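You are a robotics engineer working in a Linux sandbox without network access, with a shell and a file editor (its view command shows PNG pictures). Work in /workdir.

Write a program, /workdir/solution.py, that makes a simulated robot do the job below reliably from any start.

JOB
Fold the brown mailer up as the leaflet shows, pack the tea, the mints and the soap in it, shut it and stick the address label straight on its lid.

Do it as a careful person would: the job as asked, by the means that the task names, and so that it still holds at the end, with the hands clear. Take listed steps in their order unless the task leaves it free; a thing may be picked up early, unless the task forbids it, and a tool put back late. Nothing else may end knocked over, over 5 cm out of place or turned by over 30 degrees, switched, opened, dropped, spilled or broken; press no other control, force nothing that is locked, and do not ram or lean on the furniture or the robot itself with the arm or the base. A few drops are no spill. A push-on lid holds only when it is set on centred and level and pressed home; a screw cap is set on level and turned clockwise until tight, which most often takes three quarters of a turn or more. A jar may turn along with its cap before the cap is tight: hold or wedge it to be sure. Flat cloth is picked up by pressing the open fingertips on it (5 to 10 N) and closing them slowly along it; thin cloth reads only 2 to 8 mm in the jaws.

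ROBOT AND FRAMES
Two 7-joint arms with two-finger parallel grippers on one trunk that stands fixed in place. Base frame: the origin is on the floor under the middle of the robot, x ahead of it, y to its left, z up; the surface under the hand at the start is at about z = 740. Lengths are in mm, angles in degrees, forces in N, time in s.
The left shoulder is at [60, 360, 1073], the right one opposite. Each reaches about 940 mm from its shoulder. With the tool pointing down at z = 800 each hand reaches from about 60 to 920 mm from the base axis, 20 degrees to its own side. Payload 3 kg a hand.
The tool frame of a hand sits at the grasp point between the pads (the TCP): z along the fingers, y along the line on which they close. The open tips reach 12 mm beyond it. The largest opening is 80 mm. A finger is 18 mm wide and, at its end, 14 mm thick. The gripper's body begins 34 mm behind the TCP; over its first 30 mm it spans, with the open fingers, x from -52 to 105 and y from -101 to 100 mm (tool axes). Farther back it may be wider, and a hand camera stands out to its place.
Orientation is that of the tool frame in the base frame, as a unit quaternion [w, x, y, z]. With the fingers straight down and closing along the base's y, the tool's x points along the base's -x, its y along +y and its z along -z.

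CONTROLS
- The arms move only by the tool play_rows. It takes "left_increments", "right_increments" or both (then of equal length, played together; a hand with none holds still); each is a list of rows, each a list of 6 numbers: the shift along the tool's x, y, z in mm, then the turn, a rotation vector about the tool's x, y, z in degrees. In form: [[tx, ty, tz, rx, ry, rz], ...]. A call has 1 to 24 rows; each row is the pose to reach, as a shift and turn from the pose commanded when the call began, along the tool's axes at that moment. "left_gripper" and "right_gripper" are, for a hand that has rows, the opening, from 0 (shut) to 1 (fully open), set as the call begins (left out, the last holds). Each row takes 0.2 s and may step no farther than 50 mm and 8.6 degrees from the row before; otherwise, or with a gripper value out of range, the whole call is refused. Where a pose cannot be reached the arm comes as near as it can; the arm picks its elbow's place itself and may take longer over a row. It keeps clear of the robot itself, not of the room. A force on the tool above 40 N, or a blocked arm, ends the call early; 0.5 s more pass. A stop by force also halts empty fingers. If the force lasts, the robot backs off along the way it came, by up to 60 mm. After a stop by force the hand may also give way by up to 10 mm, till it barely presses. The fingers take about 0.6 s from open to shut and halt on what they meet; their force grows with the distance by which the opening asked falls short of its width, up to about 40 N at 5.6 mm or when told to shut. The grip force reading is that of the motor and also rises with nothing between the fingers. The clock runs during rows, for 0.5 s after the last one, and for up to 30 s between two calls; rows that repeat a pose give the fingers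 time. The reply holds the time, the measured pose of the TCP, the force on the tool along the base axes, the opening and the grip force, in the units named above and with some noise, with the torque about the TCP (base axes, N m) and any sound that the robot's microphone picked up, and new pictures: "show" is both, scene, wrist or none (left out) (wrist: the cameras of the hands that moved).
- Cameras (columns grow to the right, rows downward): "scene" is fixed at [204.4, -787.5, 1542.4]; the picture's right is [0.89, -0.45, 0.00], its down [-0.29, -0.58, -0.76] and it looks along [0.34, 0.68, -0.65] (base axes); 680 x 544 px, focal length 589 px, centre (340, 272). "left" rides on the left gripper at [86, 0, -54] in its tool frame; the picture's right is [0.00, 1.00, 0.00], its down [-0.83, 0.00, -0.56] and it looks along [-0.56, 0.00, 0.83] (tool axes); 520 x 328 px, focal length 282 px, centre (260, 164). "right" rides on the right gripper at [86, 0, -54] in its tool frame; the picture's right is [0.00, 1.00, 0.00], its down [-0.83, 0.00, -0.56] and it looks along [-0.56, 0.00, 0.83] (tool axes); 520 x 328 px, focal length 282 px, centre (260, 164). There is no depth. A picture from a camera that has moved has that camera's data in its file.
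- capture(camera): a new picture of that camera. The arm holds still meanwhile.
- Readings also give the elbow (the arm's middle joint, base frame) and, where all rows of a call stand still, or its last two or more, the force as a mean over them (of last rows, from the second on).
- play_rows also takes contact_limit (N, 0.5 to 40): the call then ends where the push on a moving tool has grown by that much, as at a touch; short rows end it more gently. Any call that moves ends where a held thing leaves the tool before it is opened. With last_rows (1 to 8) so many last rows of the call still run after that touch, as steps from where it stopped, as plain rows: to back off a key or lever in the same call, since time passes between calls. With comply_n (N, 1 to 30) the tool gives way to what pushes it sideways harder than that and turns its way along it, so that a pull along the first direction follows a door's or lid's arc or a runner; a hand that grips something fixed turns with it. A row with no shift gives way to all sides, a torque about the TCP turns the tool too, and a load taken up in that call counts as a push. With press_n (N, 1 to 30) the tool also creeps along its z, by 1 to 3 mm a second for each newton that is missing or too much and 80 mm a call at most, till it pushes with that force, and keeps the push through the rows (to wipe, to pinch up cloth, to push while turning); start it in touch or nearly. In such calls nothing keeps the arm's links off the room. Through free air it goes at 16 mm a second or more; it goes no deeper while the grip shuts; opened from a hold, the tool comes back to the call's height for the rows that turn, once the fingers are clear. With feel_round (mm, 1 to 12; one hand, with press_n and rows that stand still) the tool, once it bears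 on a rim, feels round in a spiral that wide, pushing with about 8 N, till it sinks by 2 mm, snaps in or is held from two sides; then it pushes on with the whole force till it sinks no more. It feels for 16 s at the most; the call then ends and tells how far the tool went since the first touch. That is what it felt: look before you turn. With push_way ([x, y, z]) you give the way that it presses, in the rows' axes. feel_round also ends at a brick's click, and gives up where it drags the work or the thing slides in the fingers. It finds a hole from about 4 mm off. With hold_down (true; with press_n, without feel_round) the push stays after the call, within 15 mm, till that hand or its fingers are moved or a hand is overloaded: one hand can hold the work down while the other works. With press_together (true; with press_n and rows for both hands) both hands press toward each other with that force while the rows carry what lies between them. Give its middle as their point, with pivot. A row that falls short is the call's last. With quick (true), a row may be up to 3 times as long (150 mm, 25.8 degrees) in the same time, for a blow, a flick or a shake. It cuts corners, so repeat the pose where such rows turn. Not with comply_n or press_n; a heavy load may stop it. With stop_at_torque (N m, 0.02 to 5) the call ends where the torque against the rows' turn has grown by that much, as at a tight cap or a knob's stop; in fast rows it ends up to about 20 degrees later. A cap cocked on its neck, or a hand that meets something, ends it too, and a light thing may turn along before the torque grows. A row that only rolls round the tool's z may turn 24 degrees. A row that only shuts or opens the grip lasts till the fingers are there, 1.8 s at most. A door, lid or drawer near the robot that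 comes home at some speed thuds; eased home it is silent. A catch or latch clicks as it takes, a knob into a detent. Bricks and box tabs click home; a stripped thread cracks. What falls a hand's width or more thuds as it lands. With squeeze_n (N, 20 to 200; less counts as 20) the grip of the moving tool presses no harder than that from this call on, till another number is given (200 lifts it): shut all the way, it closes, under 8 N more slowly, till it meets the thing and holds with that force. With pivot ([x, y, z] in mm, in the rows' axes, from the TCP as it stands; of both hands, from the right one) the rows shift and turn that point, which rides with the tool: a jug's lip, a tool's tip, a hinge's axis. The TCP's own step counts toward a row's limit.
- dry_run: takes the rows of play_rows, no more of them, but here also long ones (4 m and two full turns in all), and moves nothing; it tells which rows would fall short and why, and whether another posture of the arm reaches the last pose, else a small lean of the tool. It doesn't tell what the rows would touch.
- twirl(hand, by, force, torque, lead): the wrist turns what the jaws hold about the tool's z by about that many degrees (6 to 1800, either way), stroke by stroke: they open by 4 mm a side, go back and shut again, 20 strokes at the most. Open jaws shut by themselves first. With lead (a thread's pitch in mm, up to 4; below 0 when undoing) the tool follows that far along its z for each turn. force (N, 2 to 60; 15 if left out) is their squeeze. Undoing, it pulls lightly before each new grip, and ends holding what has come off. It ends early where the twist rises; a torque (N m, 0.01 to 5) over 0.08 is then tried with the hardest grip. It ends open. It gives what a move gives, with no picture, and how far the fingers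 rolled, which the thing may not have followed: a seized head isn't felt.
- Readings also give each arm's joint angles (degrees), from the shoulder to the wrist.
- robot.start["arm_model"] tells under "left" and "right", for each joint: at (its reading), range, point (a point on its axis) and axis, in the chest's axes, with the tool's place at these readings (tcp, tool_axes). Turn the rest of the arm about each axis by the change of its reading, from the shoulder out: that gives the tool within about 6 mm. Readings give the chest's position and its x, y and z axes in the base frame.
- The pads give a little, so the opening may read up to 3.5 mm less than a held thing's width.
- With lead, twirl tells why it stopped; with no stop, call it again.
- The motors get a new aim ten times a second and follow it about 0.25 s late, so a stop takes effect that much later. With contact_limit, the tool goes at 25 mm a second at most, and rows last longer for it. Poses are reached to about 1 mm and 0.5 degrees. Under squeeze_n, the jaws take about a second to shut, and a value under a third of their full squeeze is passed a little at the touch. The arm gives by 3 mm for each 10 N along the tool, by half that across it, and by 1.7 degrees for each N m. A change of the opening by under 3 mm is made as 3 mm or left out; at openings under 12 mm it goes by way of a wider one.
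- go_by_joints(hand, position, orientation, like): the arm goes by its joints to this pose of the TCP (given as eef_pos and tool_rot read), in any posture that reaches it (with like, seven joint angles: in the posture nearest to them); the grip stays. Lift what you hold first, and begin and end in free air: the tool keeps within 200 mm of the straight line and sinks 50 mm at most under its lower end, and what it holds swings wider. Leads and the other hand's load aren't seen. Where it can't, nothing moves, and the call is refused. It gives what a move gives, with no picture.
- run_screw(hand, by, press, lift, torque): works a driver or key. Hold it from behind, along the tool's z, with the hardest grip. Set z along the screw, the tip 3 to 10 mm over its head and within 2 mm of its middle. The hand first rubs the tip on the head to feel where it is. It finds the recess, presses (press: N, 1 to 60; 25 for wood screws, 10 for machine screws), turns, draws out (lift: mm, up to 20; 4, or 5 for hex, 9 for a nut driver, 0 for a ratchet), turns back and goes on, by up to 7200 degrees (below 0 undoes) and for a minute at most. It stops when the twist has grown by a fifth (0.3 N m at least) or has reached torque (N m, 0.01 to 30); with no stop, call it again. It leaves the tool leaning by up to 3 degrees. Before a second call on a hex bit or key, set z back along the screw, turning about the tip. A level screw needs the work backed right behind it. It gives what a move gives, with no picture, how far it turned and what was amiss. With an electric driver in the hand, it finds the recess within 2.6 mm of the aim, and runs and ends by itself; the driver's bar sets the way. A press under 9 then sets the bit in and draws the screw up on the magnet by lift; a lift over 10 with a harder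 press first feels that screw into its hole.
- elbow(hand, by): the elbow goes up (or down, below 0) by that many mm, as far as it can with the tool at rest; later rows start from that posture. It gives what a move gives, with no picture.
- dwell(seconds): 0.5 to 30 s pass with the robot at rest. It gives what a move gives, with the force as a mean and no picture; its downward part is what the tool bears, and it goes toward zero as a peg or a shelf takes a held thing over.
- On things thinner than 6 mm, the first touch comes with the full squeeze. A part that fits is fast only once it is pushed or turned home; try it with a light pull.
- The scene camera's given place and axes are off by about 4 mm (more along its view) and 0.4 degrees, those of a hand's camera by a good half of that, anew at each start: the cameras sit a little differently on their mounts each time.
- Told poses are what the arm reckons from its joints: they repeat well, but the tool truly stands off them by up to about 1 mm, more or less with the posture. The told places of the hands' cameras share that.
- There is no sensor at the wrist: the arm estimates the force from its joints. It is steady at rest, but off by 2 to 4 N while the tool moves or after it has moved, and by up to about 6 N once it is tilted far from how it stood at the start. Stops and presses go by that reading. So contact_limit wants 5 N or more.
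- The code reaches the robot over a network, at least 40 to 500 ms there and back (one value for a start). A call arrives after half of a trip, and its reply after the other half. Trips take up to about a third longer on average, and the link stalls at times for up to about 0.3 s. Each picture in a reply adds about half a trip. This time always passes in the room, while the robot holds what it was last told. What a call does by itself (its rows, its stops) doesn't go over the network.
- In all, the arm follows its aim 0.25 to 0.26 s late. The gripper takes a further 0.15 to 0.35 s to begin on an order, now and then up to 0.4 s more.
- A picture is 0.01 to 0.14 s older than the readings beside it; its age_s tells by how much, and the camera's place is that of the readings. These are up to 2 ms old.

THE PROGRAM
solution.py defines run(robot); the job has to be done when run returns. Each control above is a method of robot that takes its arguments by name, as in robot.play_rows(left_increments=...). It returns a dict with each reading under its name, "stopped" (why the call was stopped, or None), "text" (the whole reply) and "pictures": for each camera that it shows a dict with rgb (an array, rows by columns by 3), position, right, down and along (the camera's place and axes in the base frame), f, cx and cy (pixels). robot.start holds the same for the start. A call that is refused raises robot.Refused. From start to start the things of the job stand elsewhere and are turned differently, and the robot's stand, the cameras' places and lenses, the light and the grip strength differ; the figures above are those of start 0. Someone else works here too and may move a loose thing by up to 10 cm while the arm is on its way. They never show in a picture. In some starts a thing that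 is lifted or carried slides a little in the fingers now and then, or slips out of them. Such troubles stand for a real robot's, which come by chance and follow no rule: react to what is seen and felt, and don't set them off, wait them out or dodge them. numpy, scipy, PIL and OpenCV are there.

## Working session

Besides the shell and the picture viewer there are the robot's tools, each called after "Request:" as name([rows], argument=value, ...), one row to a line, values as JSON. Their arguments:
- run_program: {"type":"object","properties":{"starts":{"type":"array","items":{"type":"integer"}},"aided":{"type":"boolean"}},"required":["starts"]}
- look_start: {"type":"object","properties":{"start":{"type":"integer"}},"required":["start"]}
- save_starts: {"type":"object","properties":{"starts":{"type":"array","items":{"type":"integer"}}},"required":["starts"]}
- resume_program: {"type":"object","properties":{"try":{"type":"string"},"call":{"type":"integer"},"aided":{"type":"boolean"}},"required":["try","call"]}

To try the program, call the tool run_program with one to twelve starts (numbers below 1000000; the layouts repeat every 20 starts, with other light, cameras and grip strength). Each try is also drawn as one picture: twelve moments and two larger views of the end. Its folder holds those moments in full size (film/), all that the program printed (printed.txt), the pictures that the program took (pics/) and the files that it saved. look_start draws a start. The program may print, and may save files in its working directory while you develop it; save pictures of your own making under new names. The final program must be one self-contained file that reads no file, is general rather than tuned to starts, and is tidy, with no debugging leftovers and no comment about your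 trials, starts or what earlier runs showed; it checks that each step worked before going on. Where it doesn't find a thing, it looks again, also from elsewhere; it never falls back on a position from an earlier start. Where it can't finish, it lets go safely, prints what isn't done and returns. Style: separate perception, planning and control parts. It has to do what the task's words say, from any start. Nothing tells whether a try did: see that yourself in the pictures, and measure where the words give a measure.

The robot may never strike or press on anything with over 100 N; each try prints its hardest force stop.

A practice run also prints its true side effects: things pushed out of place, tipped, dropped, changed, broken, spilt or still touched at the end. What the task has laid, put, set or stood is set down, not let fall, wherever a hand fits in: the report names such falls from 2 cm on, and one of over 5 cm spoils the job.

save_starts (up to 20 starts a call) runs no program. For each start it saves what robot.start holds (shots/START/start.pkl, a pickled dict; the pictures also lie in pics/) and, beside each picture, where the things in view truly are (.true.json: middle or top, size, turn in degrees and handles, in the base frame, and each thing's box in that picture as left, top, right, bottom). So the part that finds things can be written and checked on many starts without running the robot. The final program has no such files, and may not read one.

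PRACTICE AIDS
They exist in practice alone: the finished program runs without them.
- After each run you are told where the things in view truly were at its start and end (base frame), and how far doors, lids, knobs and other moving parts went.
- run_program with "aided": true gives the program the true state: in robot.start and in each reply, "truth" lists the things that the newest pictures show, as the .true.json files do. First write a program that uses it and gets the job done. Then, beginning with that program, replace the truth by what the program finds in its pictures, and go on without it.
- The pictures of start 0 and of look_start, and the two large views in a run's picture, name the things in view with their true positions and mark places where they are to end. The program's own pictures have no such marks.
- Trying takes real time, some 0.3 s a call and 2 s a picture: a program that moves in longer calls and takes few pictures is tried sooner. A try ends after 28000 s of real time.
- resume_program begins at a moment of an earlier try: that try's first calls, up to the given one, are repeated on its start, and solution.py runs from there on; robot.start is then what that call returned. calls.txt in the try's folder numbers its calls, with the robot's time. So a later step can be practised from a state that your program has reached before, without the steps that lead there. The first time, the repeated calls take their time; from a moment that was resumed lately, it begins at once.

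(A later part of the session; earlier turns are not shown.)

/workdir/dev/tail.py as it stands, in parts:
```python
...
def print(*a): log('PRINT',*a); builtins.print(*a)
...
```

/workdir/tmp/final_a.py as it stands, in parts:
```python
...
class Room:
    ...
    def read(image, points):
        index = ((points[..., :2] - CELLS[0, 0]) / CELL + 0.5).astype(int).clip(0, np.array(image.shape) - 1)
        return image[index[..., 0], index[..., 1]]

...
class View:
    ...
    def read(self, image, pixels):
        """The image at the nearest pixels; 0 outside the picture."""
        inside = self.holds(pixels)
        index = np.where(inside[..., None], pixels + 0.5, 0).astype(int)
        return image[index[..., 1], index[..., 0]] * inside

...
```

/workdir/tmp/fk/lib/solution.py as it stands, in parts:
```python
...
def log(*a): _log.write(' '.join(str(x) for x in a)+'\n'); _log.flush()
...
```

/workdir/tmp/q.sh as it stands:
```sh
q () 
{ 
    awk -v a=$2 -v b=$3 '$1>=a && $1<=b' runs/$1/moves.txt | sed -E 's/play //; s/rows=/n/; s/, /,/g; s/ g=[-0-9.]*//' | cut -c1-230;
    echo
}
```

```bash
cd /workdir && cat src/20_things.py && cat dev/tail.py
```

```text
# ======================================================================================
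# Models of the things
# ======================================================================================

# A flat slab; all but the first of a thing hang on a parent by a hinge (point, direction).
Part = namedtuple('Part', 'outline low high colour parent hinge', defaults=(None, None))

# The mailer's frame: origin under the middle of the base, x along it, y toward the lid.
CARD = 3.0
MID = CARD / 2
HALF_DEPTH = 61.5
WALL_HEIGHT = 65.1
LID_LENGTH = 119.5
SIDE_HINGE = 103.2
EAR_HINGE, EAR_LENGTH = 99.9, 57.6
WING_HINGE, WING_LENGTH = 92.0, 56.0
LID_HINGE = HALF_DEPTH + WALL_HEIGHT
TUCK_HINGE = LID_HINGE + LID_LENGTH
EARS = [('ear', side, end) for end in SIDES for side in SIDES]
FLAPS = EARS + [('wing', side) for side in SIDES]

ITEM_SIZES = {'tea': (72, 46, 21), 'mints': (62, 42, 18), 'soap': (70, 48, 21)}
FEEDER_SIZE = (120, 118, 75)
LABEL_SIZE = (62, 85)
LABEL_AHEAD = 42.0
LEAFLET_HEIGHT, LEAFLET_SLOPE = 270, 0.34

CELL = 5.0
CELLS = np.stack(np.meshgrid(np.arange(0, 1250, CELL), np.arange(-900, 900, CELL), indexing='ij'), -1)


def rectangle(x0, x1, y0, y1):
    return np.array([(x0, y0), (x1, y0), (x1, y1), (x0, y1)], float)


def centred(size, y=0):
    return rectangle(-size[0] / 2, size[0] / 2, y - size[1] / 2, y + size[1] / 2)


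def mailer_parts():
    def panel(outline, parent=None, hinge=None):
        return Part(np.array(outline, float), 0, CARD, 'card', parent, hinge)

    def both_halves(half):
        return half + [(-x, y) for x, y in reversed(half)]

    parts = {
        'base': panel(centred((2 * SIDE_HINGE, 2 * HALF_DEPTH))),
        'front': panel(both_halves([(5, -118), (10, -126.7), (100, -126.7), (100, -HALF_DEPTH)]),
                       'base', ((0, -HALF_DEPTH), (-1, 0))),
        'back': panel(rectangle(-100, 100, HALF_DEPTH, LID_HINGE), 'base', ((0, HALF_DEPTH), (1, 0))),
        'lid': panel(rectangle(-WING_HINGE, WING_HINGE, LID_HINGE, TUCK_HINGE), 'back', ((0, LID_HINGE), (1, 0))),
        'tuck': panel(both_halves([(87.3, TUCK_HINGE), (87.3, 285), (82, 298), (68, 304)]),
                      'lid', ((0, TUCK_HINGE), (1, 0))),
    }
    ear = [(EAR_HINGE, 65), (154, 65), (157.5, 68.5), (157.5, 109), (133, 123), (EAR_HINGE, 125)]
    lining = [(238.3, 21), (241, 23), (241, 42), (238.3, 44), (238.3, 56.3), (175, 59)]
    wing = [(WING_HINGE, 129.5), (100, 129.5), (112, 135), (125, 146), (137, 161), (148, 179), (148, 220),
            (WING_HINGE, 239)]
    for side in SIDES:
        def flap(outline, parent, hinge_x):
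            return panel(np.array(outline) * (side, 1), parent, ((side * hinge_x, 0), (0, -side)))

        parts['ear', side, -1] = flap(np.array(ear) * (1, -1), 'front', EAR_HINGE)
        parts['ear', side, 1] = flap(ear, 'back', EAR_HINGE)
        parts['wall', side] = flap(rectangle(SIDE_HINGE, 168.3, -63, 63), 'base', SIDE_HINGE)
        parts['rim', side] = flap(rectangle(168.3, 175, -59.3, 59.3), ('wall', side), 168.3)
        parts['lining', side] = flap(lining + [(x, -y) for x, y in reversed(lining)], ('rim', side), 175)
        parts['wing', side] = flap(wing, 'lid', WING_HINGE)
    return parts


class Thing:
    """Slabs that stand at a place on the table, with the angles of the hinges between them."""

    def __init__(self, parts, place=None):
        self.parts, self.place = parts, place
        self.angles = {}
        self.lies_on = next(iter(parts))

    @property
    def frame(self):
        return frame_of(self.place)

    def like(self, place=None, angles=(), lies_on=None):
        other = copy.copy(self)
        other.place = self.place if place is None else np.array(place, float)
        other.angles = {**self.angles, **dict(angles)}
        other.lies_on = lies_on or self.lies_on
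        return other

    def local_frames(self):
        frames = {}
        for name, part in self.parts.items():
            frames[name] = np.eye(4) if part.parent is None else frames[part.parent]
            if self.angles.get(name):
                point, direction = part.hinge
                bend = rot_vec(vec(*direction, 0) * self.angles[name])
                frames[name] = frames[name] @ turned_about(vec(*point, MID), bend)
        level = np.linalg.inv(frames[self.lies_on])
        return {name: level @ frame for name, frame in frames.items()}

    def frames(self):
        frame = self.frame
        return {name: frame @ local for name, local in self.local_frames().items()}

    def outline_points(self, spacing=20):
        """Points along the edges of all slabs, in the thing's own frame."""
        frames = self.local_frames()
        return np.vstack([moved(frames[name], lifted(along_outline(part.outline, spacing)[0], part.high))
                          for name, part in self.parts.items()])


class Mailer(Thing):
    def angle(self, hinge):
        return self.angles.get(hinge, 0)

    def stands(self, flap):
        return self.angle(flap) > 78

    def side_shape(self, side):
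        """The angle of a side wall that is not locked, and of its lining from it."""
        angles = self.angle(('wall', side)), self.angle(('rim', side)) + self.angle(('lining', side))
        return tuple(min(angle, 90) * (angle > 8) for angle in angles)

    def rolled_in(self, side):
        return self.angle(('wall', side)) > 80 and self.angle(('rim', side)) > 45 and min(self.wall_angles) > 75

    def locked(self, side):
        return all(self.angle(hinge) == angle for hinge, angle in side_locked(side).items())

    @property
    def wall_angles(self):
        return max(self.angle('back'), 0), max(self.angle('front'), 0)

    @property
    def boxed(self):
        return self.lies_on == 'base' and all(map(self.locked, SIDES))

    @property
    def shut(self):
        return bool(self.angle('lid') > 80 and self.angle('lid') + self.angle('tuck') > 160)


def side_locked(side):
    return {('wall', side): 90, ('rim', side): 80, ('lining', side): 99.5}


def side_sprung(side):
    """How a side wall comes back when it was rolled in but not locked."""
    return {('wall', side): 50, ('rim', side): 40, ('lining', side): 66}


def lifted(points, height):
    return np.c_[points, np.full(len(points), float(height))]


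def along_outline(outline, spacing):
    """Points along a polygon, and its direction at each."""
    points, directions = [], []
    for a, b in zip(outline, np.roll(outline, -1, 0)):
        length = np.linalg.norm(b - a)
        count = max(1, round(length / spacing))
        points += [a + (b - a) * (i + 0.5) / count for i in range(count)]
        directions += [(b - a) / length] * count
    return np.array(points), np.array(directions)


def new_item(name, upright=2):
    """Its slab is the coloured part, within the pale rim. upright tells which of its three sizes is the height."""
    size = ITEM_SIZES[name]
    return Thing({name: Part(centred(np.delete(size, upright) - 2), 0, size[upright], name)})


def new_feeder():
    top = FEEDER_SIZE[2]
    return Thing({'feeder': Part(centred(FEEDER_SIZE), 0, top, 'dark'),
                  'label': Part(centred(LABEL_SIZE, -LABEL_AHEAD), top, top, 'white')})


def new_label(height):
    return Thing({'label': Part(centred(LABEL_SIZE), height, height, 'white')})


class Room:
    """The table, and what stands on it beside the mailer. The two masks lie over CELLS."""

    def __init__(self, table, leaflet):
        def distances(mask):
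            return cv2.distanceTransform(np.pad(mask, 1).astype(np.uint8), cv2.DIST_L2, 5)[1:-1, 1:-1] * CELL

        self.inland_map = distances(table) - distances(~table)
        self.leaflet_map = distances(~leaflet) - distances(leaflet)
        self.feeder, self.items = None, {}
        # Hands and postures from which a move has failed here.
        self.shunned = []

    @staticmethod
    def read(image, points):
        index = ((points[..., :2] - CELLS[0, 0]) / CELL + 0.5).astype(int).clip(0, np.array(image.shape) - 1)
        return image[index[..., 0], index[..., 1]]

    def inland(self, points):
        """How far the points are from the table's edge; below 0 beyond it."""
        return self.read(self.inland_map, points)

    def clearance(self, points, feeder=True):
        """Distance of the points from the leaflet, the feeder and the robot's stand."""
        height = points[..., 2] - TABLE
        under_slope = points - height[..., None] * vec(LEAFLET_SLOPE, 0, 0)
        distances = [np.maximum(self.read(self.leaflet_map, under_slope), height - LEAFLET_HEIGHT),
                     np.maximum(np.hypot(points[..., 0] - 60, abs(points[..., 1]) - 360) - 85, height - 420),
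                     np.maximum(points[..., 0] - 150, height - 10)]
        if feeder and self.feeder:
            distances.append(box_distance(points, self.feeder.place, FEEDER_SIZE))
            distances.append(box_distance(points, place_of(self.feeder.frame @ pose((0, -LABEL_AHEAD, 0))),
                                          (*LABEL_SIZE, FEEDER_SIZE[2])))
        return np.min(distances, 0)

    def items_near(self, points, radii=0):
        """For each item still on the table, its least distance from each set of points."""
        return {name: (box_distance(points, item.place, ITEM_SIZES[name]) - radii).min(-1)
                for name, item in self.items.items()}
# ---- development wrapper (not part of the final program)
import sys,pickle,base64,zlib,time,traceback,builtins
STATE=None; STOP=None; TRIES=5
_log=open('log.txt','w')
def log(*a): _log.write(' '.join(str(x) for x in a)+'\n'); _log.flush()
def print(*a): log('PRINT',*a); builtins.print(*a)
np.set_printoptions(precision=1,suppress=True,linewidth=200)
TN={'front':'front wall','back':'back wall','lid':'lid','tuck':'tuck flap'}
for _s,_n in((1,'right'),(-1,'left')):
    TN.update({('ear',_s,-1):_n+' front ear',('ear',_s,1):_n+' back ear',('wall',_s):_n+' outer wall',('rim',_s):_n+' wall top',('lining',_s):_n+' inner wall',('wing',_s):_n+' lid wing'})
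class Logged:
    def __init__(s,robot,n=0):
        s.r=robot; s.start=robot.start; s.Refused=robot.Refused; s.n=n; s.T={}; s.take(s.start); s.t=0
    def take(s,r):
        t=r.get('truth') or []
        t=t['things'] if isinstance(t,dict) else t
        for x in t: s.T[x['name'].replace('brown mailer ','')]=dict(x,n=getattr(s,'n',0))
    def changes(s):
        out=[]; old=s.__dict__.setdefault('old',{})
        for k,t in s.T.items():
            if 'now' in t and abs(t['now']-old.get(k,0))>0.25: old[k]=t['now']; out.append('%s=%s'%(''.join(w[0] for w in k.split()),t['now']))
            elif 'now' not in t and 'centre' in t and k not in TN.values() and k!='inside':
                v=[*t['centre'],t.get('yaw',0)]
                if max(abs(a-b) for a,b in zip(v,old.get(k,[0]*4)))>1.5: old[k]=v; out.append('%s@%s'%(k.split()[-1],','.join('%d'%x for x in v)))
        return ' '.join(out)
    def __getattr__(s,name):
        def call(**kw):
            try: r=getattr(s.r,name)(**kw)
            except s.Refused as e: s.n+=1; log('   #%d REFUSED'%s.n,name,str(e)[:200]); raise
            s.n+=1; s.take(r); s.t=r.get('time',s.t)
            ex=[l for l in r.get('text','').split('\n') if l and not l.startswith(('time','left_','right_','chest','left joints','right joints','stops so far'))]
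            if ex and name!='capture': log('   #%d'%s.n,name,' / '.join(ex)[:150])
            if name=='go_by_joints' and abs(vec(*kw['like'])-r[kw['hand']+'_joint angles']).max()>25: log('   #%d off like'%s.n,vec(*kw['like']).round(),vec(*r[kw['hand']+'_joint angles']).round())
            if name=='capture':
                c=kw['camera']; p=dict(r['pictures'][c]); p.pop('rgb')
                with open('caps.pkl','ab') as o: pickle.dump((s.n,c,p,r.get('truth')),o)
            else:
                h=kw.get('hand') or ('left' if 'left_increments' in kw else 'right')
                with open('moves.txt','a') as o: o.write(f"{s.n} {name[:4]} {h[0]} rows={len(kw.get(h+'_increments',[]))} p={r[h+'_eef_pos']} F={r[h+'_wrist_force']} w={r[h+'_grip_width']} g={r[h+'_grip_force']} oF={r[OTHER[h]+'_wrist_force']} q={[round(x) for x in r[h+'_joint angles']]} | {s.changes()}\n")
            return r
        return call
def thing_data(t): return t and (t.place,t.angles,t.lies_on)
def thing_from(base,d): return d and base.like(*d) if d and d[0] is not None else base
def save_state(b,n):
    r=b.room; rep={k:v for k,v in b.arms.reply.items() if k not in('pictures','truth')}
    d=dict(n=n,mailer=thing_data(b.mailer),table=np.packbits(r.inland_map>0),leaflet=np.packbits(r.leaflet_map<0),items={k:thing_data(v) for k,v in r.items.items()},feeder=thing_data(r.feeder),mounts=b.eyes.mounts,reply=rep,aims=b.arms.aims,unsure=b.unsure,
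           extra={k:v for k,v in vars(b).items() if isinstance(v,(bool,int,float,str,set))})
    with open('states.pkl','ab') as o: pickle.dump(d,o)
def load_state(d,robot):
    if robot is not None: robot.start=d['reply']
    b=Bench(robot or type('R',(),{'start':d['reply']})); un=lambda k:np.unpackbits(d[k])[:CELLS[...,0].size].reshape(CELLS.shape[:2])>0
    b.room=Room(un('table'),un('leaflet')); b.room.items={k:thing_from(new_item(k),v) for k,v in d['items'].items()}; b.room.feeder=d['feeder'] and thing_from(new_feeder(),d['feeder'])
    b.mailer=thing_from(MAILER,d['mailer']); b.eyes.mounts.update(d['mounts']); b.arms.aims=d['aims']; b.unsure=d['unsure']; vars(b).update(d['extra']); return b
def compare(r,m,tag,keys=None):
    T={k:t for k,t in r.T.items() if t['n']>=r.n-1}; t=T.get('brown mailer'); err=''
    if t: err='err %s yaw %.1f'%(moved(m.frames()['base'],(0,0,MID))-t['centre'],wrapped(m.place[2]-t['yaw']))
    ab=lambda k:''.join(w[0] for w in TN[k].split())
    A=' '.join('%s=%.0f/%s'%(ab(k),m.angle(k),T[TN[k]].get('now') if TN[k] in T else '?') for k in TN if k in(keys or ()) or (TN[k] in T and abs(T[TN[k]].get('now',0)-m.angle(k))>4))
    log('  #%d %s'%(r.n,tag),m.place,m.lies_on,err,A)
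def run(robot):
    d=STATE and pickle.loads(zlib.decompress(base64.b64decode(STATE))); r=Logged(robot,d['n'] if d else 0)
    b=load_state(d,r) if d else Bench(r); G=globals(); t0=time.time()
    def wrap(owner,name,after=None,before=None):
        f=owner[name] if isinstance(owner,dict) else getattr(owner,name)
        def g(*a,**k):
            if before: before(*a,**k)
            x=f(*a,**k)
            if after: after(x,*a,**k)
            return x
        g.__name__=name
        owner.__setitem__(name,g) if isinstance(owner,dict) else setattr(owner,name,g)
    class Stop(BaseException): pass
    for name in('fold_ear','raise_walls','lock_second_side','fold_wing','set_upright','pack_item','shut_lid','take_label','lay_label','press_label'):
        def enter(b,name=name):
            save_state(b,r.n); log('== %s #%d t=%.0f real=%.0f'%(name,r.n,r.t,time.time()-t0))
            if name==STOP: raise Stop
        wrap(G,name,before=enter)
    def fl(x,t,v,c,room):
        if len(v)==1 and c in ITEM_SIZES or c=='white' and x is None: log('   refound #%d'%r.n,c,x and x.place,r.T.get(c,{}).get('centre'),r.T.get(c,{}).get('yaw'))
    wrap(G,'refound',fl); wrap(G,'read_item',lambda x,n,v,room:log('   read_item #%d'%r.n,n,len(v),x and (x.thing.place,x.thing.parts[n].high,round(x.share,2),round(x.doubt,1)),*[r.T.get(n,{}).get(k) for k in('centre','yaw','tilt')]))
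    wrap(Bench,'survey',lambda x,b:compare(r,b.mailer,'survey'))
    wrap(G,'read_mailer',lambda m,shapes,views,room,hinges:compare(r,m,'look',hinges) if m else log('  #%d look FAILED'%r.n))
    wrap(G,'fit_edges',lambda x,m,v,c,h=(),**k:sys._getframe(2).f_code.co_name.startswith('read_walls') and compare(r,x.thing,'square %.2f %.1f %.1f'%(x.share,x.doubt,x.thing.angle('back')),('back','front',*h)))
    wrap(Bench,'prepare',lambda x,b,*a,**k:log('  plan',x[0] if not isinstance(x[0],Plan) else x[0].act.subject,''.join(h.name[0] for h in x[1:]),b.mailer.place,'merit %.0f'%merits.get(id(x[1].post),0)))
    merits={}
    wrap(G,'best_plan',lambda p,*a:p and merits.update({id(p.posts[0]):p.merit}))
    wrap(Bench,'slide',before=lambda b,p:log('  slide #%d'%r.n,p.posts[0].hand,'merit %.0f'%p.merit,b.mailer.place,'->',place_of(b.mailer.frame@p.act.subject[0][-1]@np.linalg.inv(p.act.subject[0][0]))))
    wrap(Bench,'pick',lambda x,b,n,*hs:log('  picked #%d'%r.n,n,b.load.hand.name,place_of(b.load.hand.frame),r.T.get(n,{}).get('centre'),r.T.get(n,{}).get('yaw'),b.load.hand.opening))
    try: (G.get('experiment') or do_job)(b)
    except Stop: pass
    except Exception: print(traceback.format_exc())
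    log('END #%d t=%.0f real=%.0f'%(r.n,r.t,time.time()-t0))
    if r.T:
        for h in HANDS: r.capture(camera=h)
        for k in('brown mailer','inside','lid','tuck flap','address label',*ITEM_SIZES):
            t=r.T.get(k)
            if t and t['n']>=r.n-1: log('   ',k,*[t[x] for x in('centre','yaw','tilt','now','foot_top_z') if x in t])
```

```bash
cd /workdir && head -5 runs/087_start100/calls.txt | cut -c1-250; grep -c . runs/087_start100/calls.txt; for r in runs/08[67]_start*; do echo "$r: $(grep -ci click $r/calls.txt)"; done; ls runs/087_start100/pics | grep png | tr '\n' ' ' | cut -c1-3000
```

```text
1 3.5 s go_by_joints
2 6.8 s go_by_joints
3 8.6 s go_by_joints
4 8.8 s capture
5 11.6 s go_by_joints
867
runs/086_start102: 0
runs/086_start103: 0
runs/086_start105: 0
runs/086_start107: 0
runs/086_start108: 0
runs/086_start111: 0
runs/086_start113: 0
runs/086_start116: 0
runs/086_start117: 0
runs/086_start118: 0
runs/087_start100: 0
runs/087_start101: 0
runs/087_start104: 0
runs/087_start106: 0
runs/087_start109: 0
runs/087_start110: 0
runs/087_start112: 0
runs/087_start114: 0
runs/087_start115: 0
runs/087_start119: 0
000_left.png 000_right.png 000_scene.png 005_left.png 007_left.png 010_left.png 014_left.png 017_left.png 019_right.png 022_right.png 025_right.png 029_right.png 032_right.png 036_right.png 050_right.png 059_left.png 060_right.png 066_left.png 080_left.png 090_left.png 091_right.png 095_left.png 103_left.png 104_right.png 108_left.png 121_left.png 129_left.png 130_right.png 135_right.png 148_right.png 158_left.png 159_right.png 163_left.png 179_left.png 180_right.png 183_left.png 184_right.png 186_left.png 187_right.png 197_left.png 198_right.png 200_left.png 201_right.png 253_left.png 254_right.png 258_left.png 265_left.png 267_left.png 268_right.png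 273_right.png 280_left.png 281_right.png 287_right.png 304_left.png 305_right.png 308_left.png 309_right.png 311_left.png 312_right.png 322_left.png 323_right.png 325_left.png 326_right.png 328_left.png 329_right.png 353_left.png 354_right.png 357_right.png 365_left.png 366_right.png 369_left.png 376_left.png 377_right.png 425_left.png 426_right.png 430_right.png 438_left.png 439_right.png 442_left.png 448_left.png 449_right.png 497_left.png 498_right.png 502_right.png 511_left.png 512_right.png 515_left.png 521_left.png 522_right.png 569_left.png 570_right.png 575_right.png 583_left.png 584_right.png 587_left.png 593_left.png 594_right.png 641_left.png 642_right.png 647_right.png 655_left.png 656_right.png 659_left.png 665_left.png 666_right.png 713_left.png 714_right.png 718_right.png 727_left.png 728_right.png 731_left.png 736_left.png 737_right.png 784_left.png 785_right.png 789_right.png 797_left.png 798_right.png 801_left.png 808_left.png 809_right.png 856_left.png 857_right.png 861_right.png 869_left.png 870_right.png 873_left.png 879_left.png 880_right.png 927_left.png 928_right.png 
```

```bash
cd /workdir && cat > tmp/pk.py <<'E'
import sys,cv2,numpy as np
run,cols,s=sys.argv[1],int(sys.argv[2]),float(sys.argv[3])
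import glob
I=[]
for n in sys.argv[4:]:
    f=glob.glob(f'runs/{run}/pics/{int(n):03d}_*.png')[0]
    i=cv2.resize(cv2.imread(f),None,fx=s,fy=s,interpolation=cv2.INTER_CUBIC); cv2.putText(i,f.split('/')[-1][:-4],(3,14),0,.45,(0,255,255)); I.append(i)
I+=[I[0]*0]*(-len(I)%cols); cv2.imwrite('tmp/a.png',np.vstack([np.hstack(I[k:k+cols]) for k in range(0,len(I),cols)]))
E
python3 tmp/pk.py 087_start100 3 0.9 200 201 253 254 328 329 353 354 376 377 425 426
```

```text
(no output)
```

View /workdir/tmp/a.png

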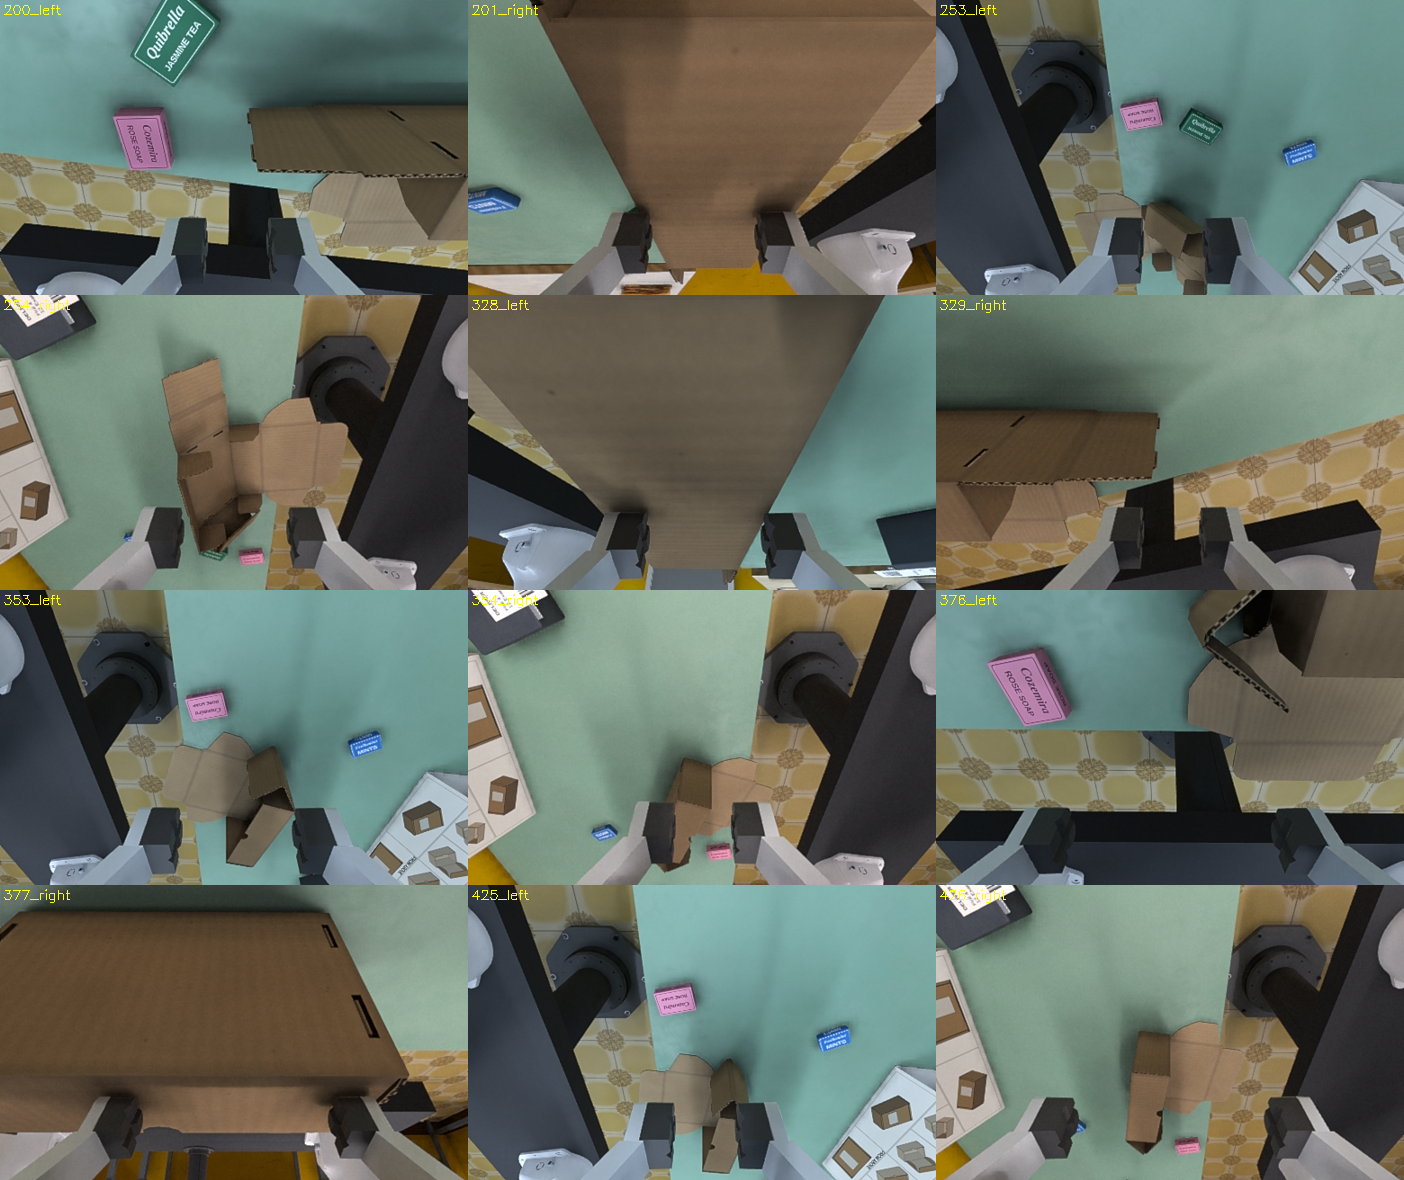

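```bash
cd /workdir && ls; ls *.md notes* 2>/dev/null; cat > tmp/rim.py <<'E'
import sys,glob,re
for r in sorted(glob.glob('runs/%s*'%sys.argv[1])):
    try: L=open(r+'/log.txt').read().splitlines()
    except: continue
    steps=[(int(l.split()[2][1:]),l.split()[1]) for l in L if l.startswith('==')]
    clicks=[int(l.split()[0][1:]) for l in L if 'click' in l and l.split()[0].startswith('#')]
    cur={}; out=[]; marks=sorted([(n,'click') for n in clicks]+[(n,s[:6]) for n,s in steps if s in('lock_second_side','fold_wing','set_upright','shut_lid','take_label')])
    for l in open(r+'/moves.txt'):
        n=int(l.split()[0])
        while marks and marks[0][0]<n:
            m=marks.pop(0); out.append('%s#%d R%.0f L%.0f'%(m[1],m[0],cur.get('rwt',0),cur.get('lwt',0)))
        for k,v in re.findall(r'(\w+)=([-\d.]+)',l.split('|')[1]): cur[k]=float(v)
    print(r[5:],' | '.join(out),'END R%.0f L%.0f'%(cur.get('rwt',0),cur.get('lwt',0)))
E
python3 tmp/rim.py 085
```

```text
build
dev
dv
lg
log.txt
mk
ml
mont
pics
pm
runs
sec
shots
solution.py
src
start0
state.txt
tmp
085_start61 click#216 R80 L0 | lock_s#225 R80 L0 | click#258 R88 L80 | fold_w#266 R88 L76 | fold_w#293 R88 L76 | set_up#333 R88 L90 | shut_l#407 R88 L90 | take_l#433 R88 L90 END R88 L90
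085_start62 click#300 R80 L0 | lock_s#309 R80 L0 | click#347 R89 L80 | fold_w#356 R89 L80 | fold_w#400 R89 L89 | set_up#443 R89 L89 | shut_l#576 R88 L88 | take_l#601 R88 L88 END R88 L88
085_start63 click#271 R80 L0 | lock_s#280 R80 L0 | click#325 R89 L80 | fold_w#336 R89 L80 | fold_w#366 R89 L80 | set_up#409 R89 L90 | shut_l#496 R88 L89 | take_l#520 R88 L89 END R88 L89
085_start64 click#227 R80 L0 | lock_s#236 R80 L0 | click#275 R89 L80 | fold_w#283 R89 L80 | fold_w#311 R89 L80 | set_up#332 R89 L80 | shut_l#426 R89 L80 | take_l#455 R89 L80 END R89 L80
085_start66 click#229 R80 L0 | lock_s#237 R80 L0 | click#258 R80 L80 | fold_w#266 R80 L81 | fold_w#307 R80 L90 | set_up#349 R80 L90 | shut_l#445 R81 L89 | take_l#469 R81 L89 END R81 L89
085_start69 click#204 R0 L80 | lock_s#212 R0 L80 | click#244 R80 L80 | fold_w#254 R80 L80 | fold_w#298 R80 L89 | set_up#327 R80 L89 | shut_l#512 R80 L88 | take_l#539 R80 L88 END R80 L88
085_start70 click#268 R80 L0 | lock_s#278 R79 L0 | click#319 R89 L80 | fold_w#329 R89 L80 | fold_w#360 R89 L80 | set_up#401 R89 L90 | shut_l#494 R89 L89 | take_l#517 R89 L89 END R89 L89
085_start72 click#299 R81 L0 | lock_s#308 R81 L0 | click#353 R89 L80 | fold_w#364 R89 L80 | fold_w#392 R89 L80 | set_up#436 R89 L90 | shut_l#533 R88 L90 | take_l#561 R88 L90 END R88 L90
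085_start74 click#330 R80 L0 | lock_s#341 R80 L0 | click#366 R80 L80 | fold_w#374 R80 L80 | fold_w#401 R80 L80 | set_up#441 R80 L89 | shut_l#534 R80 L89 | take_l#558 R80 L89 END R80 L89
085_start75 click#220 R80 L0 | lock_s#228 R81 L0 | click#274 R90 L80 | fold_w#282 R90 L80 | fold_w#309 R90 L80 | set_up#330 R90 L80 | shut_l#433 R89 L80 | take_l#459 R89 L80 END R89 L80
085_start79 click#211 R80 L0 | lock_s#219 R80 L0 | click#249 R80 L80 | fold_w#259 R80 L80 | fold_w#302 R80 L88 | set_up#332 R80 L88 | shut_l#418 R80 L88 | take_l#444 R80 L88 END R80 L88
085_start80 click#205 R80 L0 | lock_s#213 R80 L0 | click#260 R90 L80 | fold_w#268 R90 L80 | fold_w#308 R90 L80 | set_up#336 R90 L80 | shut_l#429 R89 L80 | take_l#453 R89 L80 END R89 L80
```

```bash
cd /workdir; . tmp/q.sh; q 085_start64 255 283; grep -n "rwt\|lwt" runs/085_start63/moves.txt | awk -F'|' '{split($1,a," "); print a[1],a[2],a[3],$2}' | tail -22 | cut -c1-150
```

```text
255 l n5 p=[503.8,143.0,880.3] F=[0.6,2.2,3.2] w=80.0 oF=[0.6,0.0,-0.2] q=[-1,18,25,125,0,57,-156] | 
256 l n6 p=[505.1,143.1,880.0] F=[-1.0,3.0,22.2] w=80.0 oF=[0.5,-0.1,-0.4] q=[-1,19,25,125,0,56,-156] | fw=91.1
257 go_b r n0 p=[539.8,-425.5,971.9] F=[0.2,1.5,-2.1] w=44.0 oF=[-0.2,6.7,23.0] q=[-35,5,34,128,-26,65,-107] | 
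258 go_b r n0 p=[543.0,-291.2,893.5] F=[0.8,1.0,-0.5] w=44.0 oF=[0.3,1.9,20.4] q=[-42,23,56,127,-37,61,-115] | 
259 go_b r n0 p=[543.9,-149.9,938.1] F=[0.5,-0.2,0.1] w=44.0 oF=[0.7,3.3,21.8] q=[-54,40,82,127,-50,58,-123] | 
260 r n3 p=[543.4,-151.1,848.3] F=[0.4,-0.4,0.5] w=53.0 oF=[0.8,4.0,22.4] q=[-44,45,66,127,-59,50,-117] | 
261 r n24 p=[390.3,-41.9,824.6] F=[3.1,-5.7,-0.4] w=52.8 oF=[1.3,4.1,22.3] q=[2,33,54,150,-124,82,-23] | low=87.6 lwt=5.5 liw=4.9
262 r n18 p=[467.4,14.8,806.4] F=[0.6,-2.3,-0.4] w=53.2 oF=[1.8,2.2,22.2] q=[6,43,47,134,-129,79,-31] | mailer@519,102,803,90 low=89.7 lwt=98.8 liw=30.7 lbe=89.9
263 r n1 p=[468.2,14.7,806.4] F=[-0.2,-3.5,-1.5] w=53.2 oF=[2.3,2.1,21.9] q=[6,43,47,134,-129,79,-31] | liw=31.5
264 r n4 p=[468.5,14.0,806.7] F=[2.8,-7.3,0.6] w=32.8 oF=[-0.1,2.4,22.7] q=[6,43,47,134,-129,79,-31] | low=90.0 liw=43.0
265 r n2 p=[469.0,10.0,806.8] F=[2.1,-1.9,-0.2] w=32.2 oF=[1.0,1.2,22.2] q=[6,44,48,133,-126,82,-31] | liw=50.3 lbe=89.6
266 r n4 p=[469.2,8.5,806.9] F=[2.9,-3.4,-2.4] w=22.2 oF=[1.8,1.8,22.2] q=[6,44,48,134,-126,82,-31] | lfe=90.0 low=90.4 lwt=99.2 liw=60.1 lbe=90.0
267 r n2 p=[469.1,7.8,806.8] F=[3.9,1.6,-1.8] w=21.8 oF=[1.8,1.3,22.2] q=[6,44,48,133,-125,82,-31] | lfe=89.6 low=89.9 lwt=98.3 liw=61.9
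268 r n4 p=[468.9,7.7,806.8] F=[3.1,0.9,-1.3] w=20.4 oF=[2.4,1.5,22.2] q=[6,44,48,133,-126,82,-31] | lfe=90.1 low=90.4 lwt=92.3 liw=69.4
269 r n3 p=[467.8,5.1,806.9] F=[3.8,3.0,-0.7] w=16.8 oF=[1.2,0.3,21.2] q=[5,42,47,135,-128,80,-31] | lfe=89.5 low=89.5 lwt=83.3 liw=83.3
270 r n3 p=[467.1,3.3,806.9] F=[3.2,-1.5,-0.8] w=12.0 oF=[1.3,2.3,22.9] q=[4,42,47,136,-131,78,-31] | low=90.1 lwt=71.2 liw=101.9
271 r n3 p=[468.2,1.7,806.7] F=[4.6,-2.6,-1.4] w=9.2 oF=[0.2,2.9,22.7] q=[4,41,46,137,-133,77,-30] | lwt=67.9 liw=112.0 lbe=89.6
272 r n3 p=[468.3,1.9,806.6] F=[2.7,-5.6,-1.2] w=9.2 oF=[0.1,2.7,22.8] q=[5,42,47,136,-130,79,-30] | lfe=90.0 low=90.4 lwt=70.9 liw=109.1 lbe=90.0
273 r n2 p=[468.4,2.0,806.7] F=[2.6,-6.7,-0.7] w=9.8 oF=[0.7,2.7,22.7] q=[6,42,47,135,-127,81,-30] | lwt=74.6 liw=105.6
274 r n2 p=[468.6,2.1,806.7] F=[1.2,-4.9,-1.4] w=10.6 oF=[0.9,3.5,22.3] q=[7,43,47,134,-124,82,-30] | lwt=78.6 liw=101.7
275 r n2 p=[468.4,2.2,806.6] F=[-0.4,-5.5,-0.9] w=11.8 oF=[1.9,2.9,22.6] q=[6,44,48,132,-122,85,-30] | lwt=79.8 liw=100.5
276 r n3 p=[468.7,9.4,806.4] F=[3.8,-5.9,-1.5] w=23.8 oF=[-0.6,5.1,23.6] q=[5,42,47,135,-130,79,-31] | liw=99.4
277 r n7 p=[418.2,10.0,898.8] F=[5.4,-3.2,-1.3] w=23.8 oF=[0.5,3.2,21.2] q=[-3,25,62,144,-115,74,-34] | lfe=89.6 low=89.7
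278 l n2 p=[502.7,143.5,960.7] F=[1.4,1.9,-0.7] w=80.0 oF=[4.3,-3.9,-1.1] q=[-3,10,27,122,4,67,-157] | mailer@517,102,803,90 lbe=89.6
279 go_b l n0 p=[487.6,382.6,1128.7] F=[1.2,3.0,1.1] w=80.0 oF=[3.4,-5.4,-1.5] q=[-2,-23,-1,134,0,69,-93] | bw=89.5
280 go_b r n0 p=[518.2,-390.2,1210.9] F=[0.2,0.7,-1.4] w=23.8 oF=[0.2,1.5,1.9] q=[-15,-16,30,123,-49,88,-60] | 
281 go_b r n0 p=[488.2,-382.0,1128.7] F=[1.4,-0.9,0.7] w=23.8 oF=[-0.4,1.1,0.8] q=[-2,-23,0,134,0,69,-93] | 

214:271 play r  bw=87.9 rbe=90.0 riw=100.7 rwt=79.6 row=90.4 rfe=90.0
216:273 play r  rbe=89.5 riw=99.3 rwt=80.0 row=89.6 rfe=89.6
227:287 play r  riw=90.2 rwt=90.2
229:289 play r  rwt=89.2
246:309 play l  liw=4.9 lwt=5.5 low=87.4
247:310 play l  liw=27.2 lwt=99.4 low=90.3
253:316 play l  liw=61.0 lwt=98.8 lfe=89.7
254:317 play l  liw=66.1 lwt=95.0 low=90.0
255:318 play l  liw=79.1 lwt=86.5 low=89.1
256:319 play l  liw=87.9 lwt=80.5
257:320 play l  liw=97.2 lwt=74.6
258:321 play l  liw=103.9 lwt=70.8 low=89.6
259:322 play l  liw=113.3 lwt=66.6 low=90.1
260:323 play l  liw=107.3 lwt=72.9
261:324 play l  liw=103.4 lwt=76.9 low=89.8
262:325 play l  liw=100.8 lwt=79.5 low=90.4 lfe=90.0
303:372 play l  liw=89.7 lwt=90.7 fw=90.9
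305:374 play l  lwt=89.7
341:416 play r  mailer@393,1,745,-91 lwt=89.3
342:417 play r  mailer@393,0,742,-91 lwt=89.8 fw=90.9
343:418 play r  liw=90.3 lwt=89.0
354:432 play r  rwt=88.2
```

```bash
cd /workdir && ./dv stop=fold_wing && cat src/65_acts.py
```

```text
ON_BACK_SPOTS = [(-90, HALF_DEPTH), (90, HALF_DEPTH), (0, 150)]
UPRIGHT_SPOTS = [(x, y) for x in (-100, 100) for y in (-90, 60)]
C_SHAPE = MAILER.like(angles={**dict.fromkeys(EARS, 90), 'back': SQUARE, 'front': SQUARE}, lies_on='back')


def ear_acts(*ears):
    work = from_above(EAR_START, 170) + ear_lift(-3, 0) + EAR_RELEASE + EAR_OVER + [raised(EAR_OVER[-1], 100)]
    return [Act(ear, [Leg(from_above(BASE_HOLD, 170), *ear[1:]), Leg(work, *ear[1:])],
                [(ear[1] * 170, ear[2] * 92), (ear[1] * -52, 0)]) for ear in ears]


def side_leg(mailer, side):
    fold = side_fold(*mailer.side_shape(side))
    return Leg([raised(fold[0], 90)] + fold + [twisted(twist) for twist in TWISTS] + SIDE_LEAVE, side)


def side_sweep(side):
    return np.array([(side * (SIDE_HINGE + radius * c), HALF_DEPTH + radius * s, CARD)
                     for radius in (50, 95, 140) for c, s in map(cos_sin, range(-10, 91, 10))])


def swing_acts(mailer):
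    """Each with the first side's fold; the hands can't get at the ear beside a side wall that stands up."""
    held, free = swing_held(mailer.wall_angles), swing_free(mailer.wall_angles)
    lowest = min(mailer.side_shape(side)[0] for side in SIDES)
    return [Act(side, [Leg(from_above(BACK_HOLD, 110), side, leave=BACK_LEAVE),
                       Leg([raised(held[0], 150)] + held + free, side, leave=swing_leave(free[-1]), shared=0.55),
                       Leg(from_above(roof_hold(), 90), side, turns=EITHER), side_leg(mailer, side)],
                ON_BACK_SPOTS, sweep=side_sweep(side)) for side in SIDES if mailer.side_shape(side)[0] < lowest + 20]


def side_acts(mailer, *sides):
    return [Act(side, [Leg(from_above(RIDGE_HOLD, 90), side, turns=EITHER), side_leg(mailer, side)],
                ON_BACK_SPOTS, sweep=side_sweep(side)) for side in sides]


def wing_acts(*sides):
    work = from_above(WING_START, 170) + WING_LIFT + WING_RELEASE + WING_OVER + [raised(WING_OVER[-1], 130)]
    return [Act(side, [Leg(from_above(RIDGE_HOLD, 90), side, turns=EITHER, leave=RIDGE_TILT[-1:]), Leg(work, side)],
                ON_BACK_SPOTS + [(0, 195)]) for side in sides]


def elbow_room(outline):
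    """Points on the table round what stands up; no hand gets at an item that lies nearer than these."""
    ring = 75 * np.array([cos_sin(angle) for angle in range(0, 360, 45)])
    return lifted((outline[outline[:, 2] > 30, None, :2] + ring).reshape(-1, 2), CARD)


def upright_acts():
    way = from_above(backed(WALL_PINCH, 45), 110) + [WALL_PINCH] + UPRIGHTING + [backed(UPRIGHTING[-1], 70)]
    base = MAILER.parts['base'].outline + (0, UPRIGHT_SHIFT)
    sweep = elbow_room(lifted(along_outline(base, 30)[0], WALL_HEIGHT))
    return [Act(side, [Leg(way, side)], base, sweep=sweep) for side in SIDES]


def slide_acts(mailer, route, hands):
    moves = np.linalg.inv(mailer.frame) @ np.array([frame_of(place) for place in route])
    outlines = moved(moves, mailer.outline_points(25))
    sweep = np.vstack([*outlines, elbow_room(outlines[-1])])
    return [Act((list(moves @ hold), opening),
                [Leg([backed(hold, 110), *moves @ hold, backed(moves[-1] @ hold, 110)], grip=hold)],
                hands=hands, sweep=sweep) for hold, opening in holds(mailer)]


def plan_slide(mailer, goal, room, hands):
    """A plan that slides the mailer as far toward the goal as one hold allows, or None."""
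    route = Floor(mailer, room).route(goal)
    for count in sorted({math.ceil(share * len(route)) for share in (1, 0.8, 0.6, 0.45, 0.3, 0.2)} - {1}, reverse=True):
        plan = best_plan(slide_acts(mailer, route[:count], hands), mailer, mailer.frame, room)
        if plan:
            return plan
    return None


def grasp_acts(name, hands, turns=ACROSS):
    return [Act(turn, [Leg(from_above(item_grasp(name), ITEM_HOVER), origin=pose(axes=rot_z(turn)))], hands=hands)
            for turn in turns]


def gets_past(act, name, mailer, room):
    """Whether the open fingers miss the other items at the grasp, and the hand the mailer all along its way."""
    frame, outline = room.items[name].frame @ act.legs[0].before, mailer.outline_points(10)
    standing = moved(mailer.frame, outline[outline[:, 2] > 10])
    reach = item_span(name, act.subject)[1] / 2 + FINGER_THICK
    tips = moved(frame @ item_grasp(name), [(x * FINGER_HALF, y * reach, TIP) for x in (-1, 0, 1) for y in SIDES])
    return (all(gap > 6 for other, gap in room.items_near(tips).items() if other != name)
            and ball_gaps(hand_balls(frame @ act.legs[0].path), standing, RADII[ON_HAND], 0).min(initial=99) > 4)


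def plan_grasp(name, hand, mailer, room):
    acts = [act for act in grasp_acts(name, (hand,)) if gets_past(act, name, mailer, room)]
    return best_plan(acts, None, room.items[name].frame, room)


def plan_aside(name, turns, taken, mailer, room):
    """A plan that carries the item just over the table to a free place, and the hand's way; or None."""
    frame, found = room.items[name].frame, []
    grasps = [act for hand in HANDS for act in grasp_acts(name, (hand,), turns)
              if gets_past(act, name, mailer, room) and best_plan([act], None, frame, room)]
    cases = [(place, act) for place in free_places(name, taken, mailer, room) for act in grasps
             if math.dist(as_right(act.hands[0], frame_of(place))[:2, 3], ARM_FOOT[:2]) < 780]
    for place, act in cases[:1000]:
        origin = act.legs[0].before
        way = item_carry(name, np.linalg.inv(frame @ origin) @ frame_of(place) @ origin)
        act = act._replace(legs=[Leg([raised(way[0], ITEM_HOVER), *way, raised(way[-1], ITEM_HOVER)], origin=origin)])
        plan = gets_past(act, name, mailer, room) and best_plan([act], None, frame, room)
        if plan:
            found.append((plan, way))
            if plan.merit > GOOD or len(found) > 30:
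                break
    return max(found, key=lambda each: each[0].merit, default=None)


def plan_close_look(item, room):
    lookouts = [pose((0, 0, 190), facing(direction)) for direction in range(0, 360, 45)]
    return best_plan([Act(None, [Leg([lookout] * 2)]) for lookout in lookouts], None, item.frame, room)


def plan_toppling(item, height, room):
    return best_plan([Act(None, [Leg(toppling(height), 1, end, EITHER)]) for end in SIDES], None, item.frame, room)


def hands_in_reach(name, room):
    return [hand for hand in HANDS if best_plan(grasp_acts(name, (hand,)), None, room.items[name].frame, room)]


def release_acts(name, hands):
    return [Act(name, [Leg(item_way_in(name))], UPRIGHT_SPOTS, hands)]


def shut_acts():
    work = [raised(TUCK_BEND[0], 60), *TUCK_BEND, backed(TUCK_BEND[-1], 45),
            backed(TUCK_IN[0], 70), *TUCK_IN, *LID_DOWN, raised(LID_DOWN[-1], 70)]
    return [Act('lid', [Leg(BACKSTOP_WAY), Leg(work, turns=EITHER)], UPRIGHT_SPOTS)]


def label_picks(room):
    """A plan for each hand and each way round in which it can take the label."""
    plans = []
    for swivel in (AS_IS, SWIVEL):
        if not any(plan.merit > GOOD for plan in plans):
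            acts = [Act(lean, [Leg(label_pick(lean) + label_peel(lean), turns=(flip @ swivel,), at_feeder=True)],
                        hands=(hand,)) for hand in HANDS for flip in EITHER for lean in PICK_LEANS]
            plans += filter(None, [best_plan([act], None, room.feeder.frame, room) for act in acts])
    enough = min(max([plan.merit for plan in plans], default=0) - 2, GOOD)
    distinct = {(plan.posts[0].hand, plan.posts[0].after[0, 0]): plan for plan in plans[::-1] if plan.merit > enough}
    return list(distinct.values())


def label_acts(picks):
    return [Act(pick, [Leg(LABEL_LAYING, way, way, (pick.posts[0].after,), LABEL_LEAVE, origin=LABEL_PLACE),
                       Leg(LABEL_PRESS_WAY, way, way, origin=LABEL_PLACE)],
                UPRIGHT_SPOTS, (pick.posts[0].hand,)) for pick in picks for way in SIDES]


def pressing_acts():
    work = LABEL_PRESS_WAY + [label_press(36), label_press(-36)]
    return [Act('label', [Leg(work, way, way, EITHER, origin=LABEL_PLACE)]) for way in SIDES]
```

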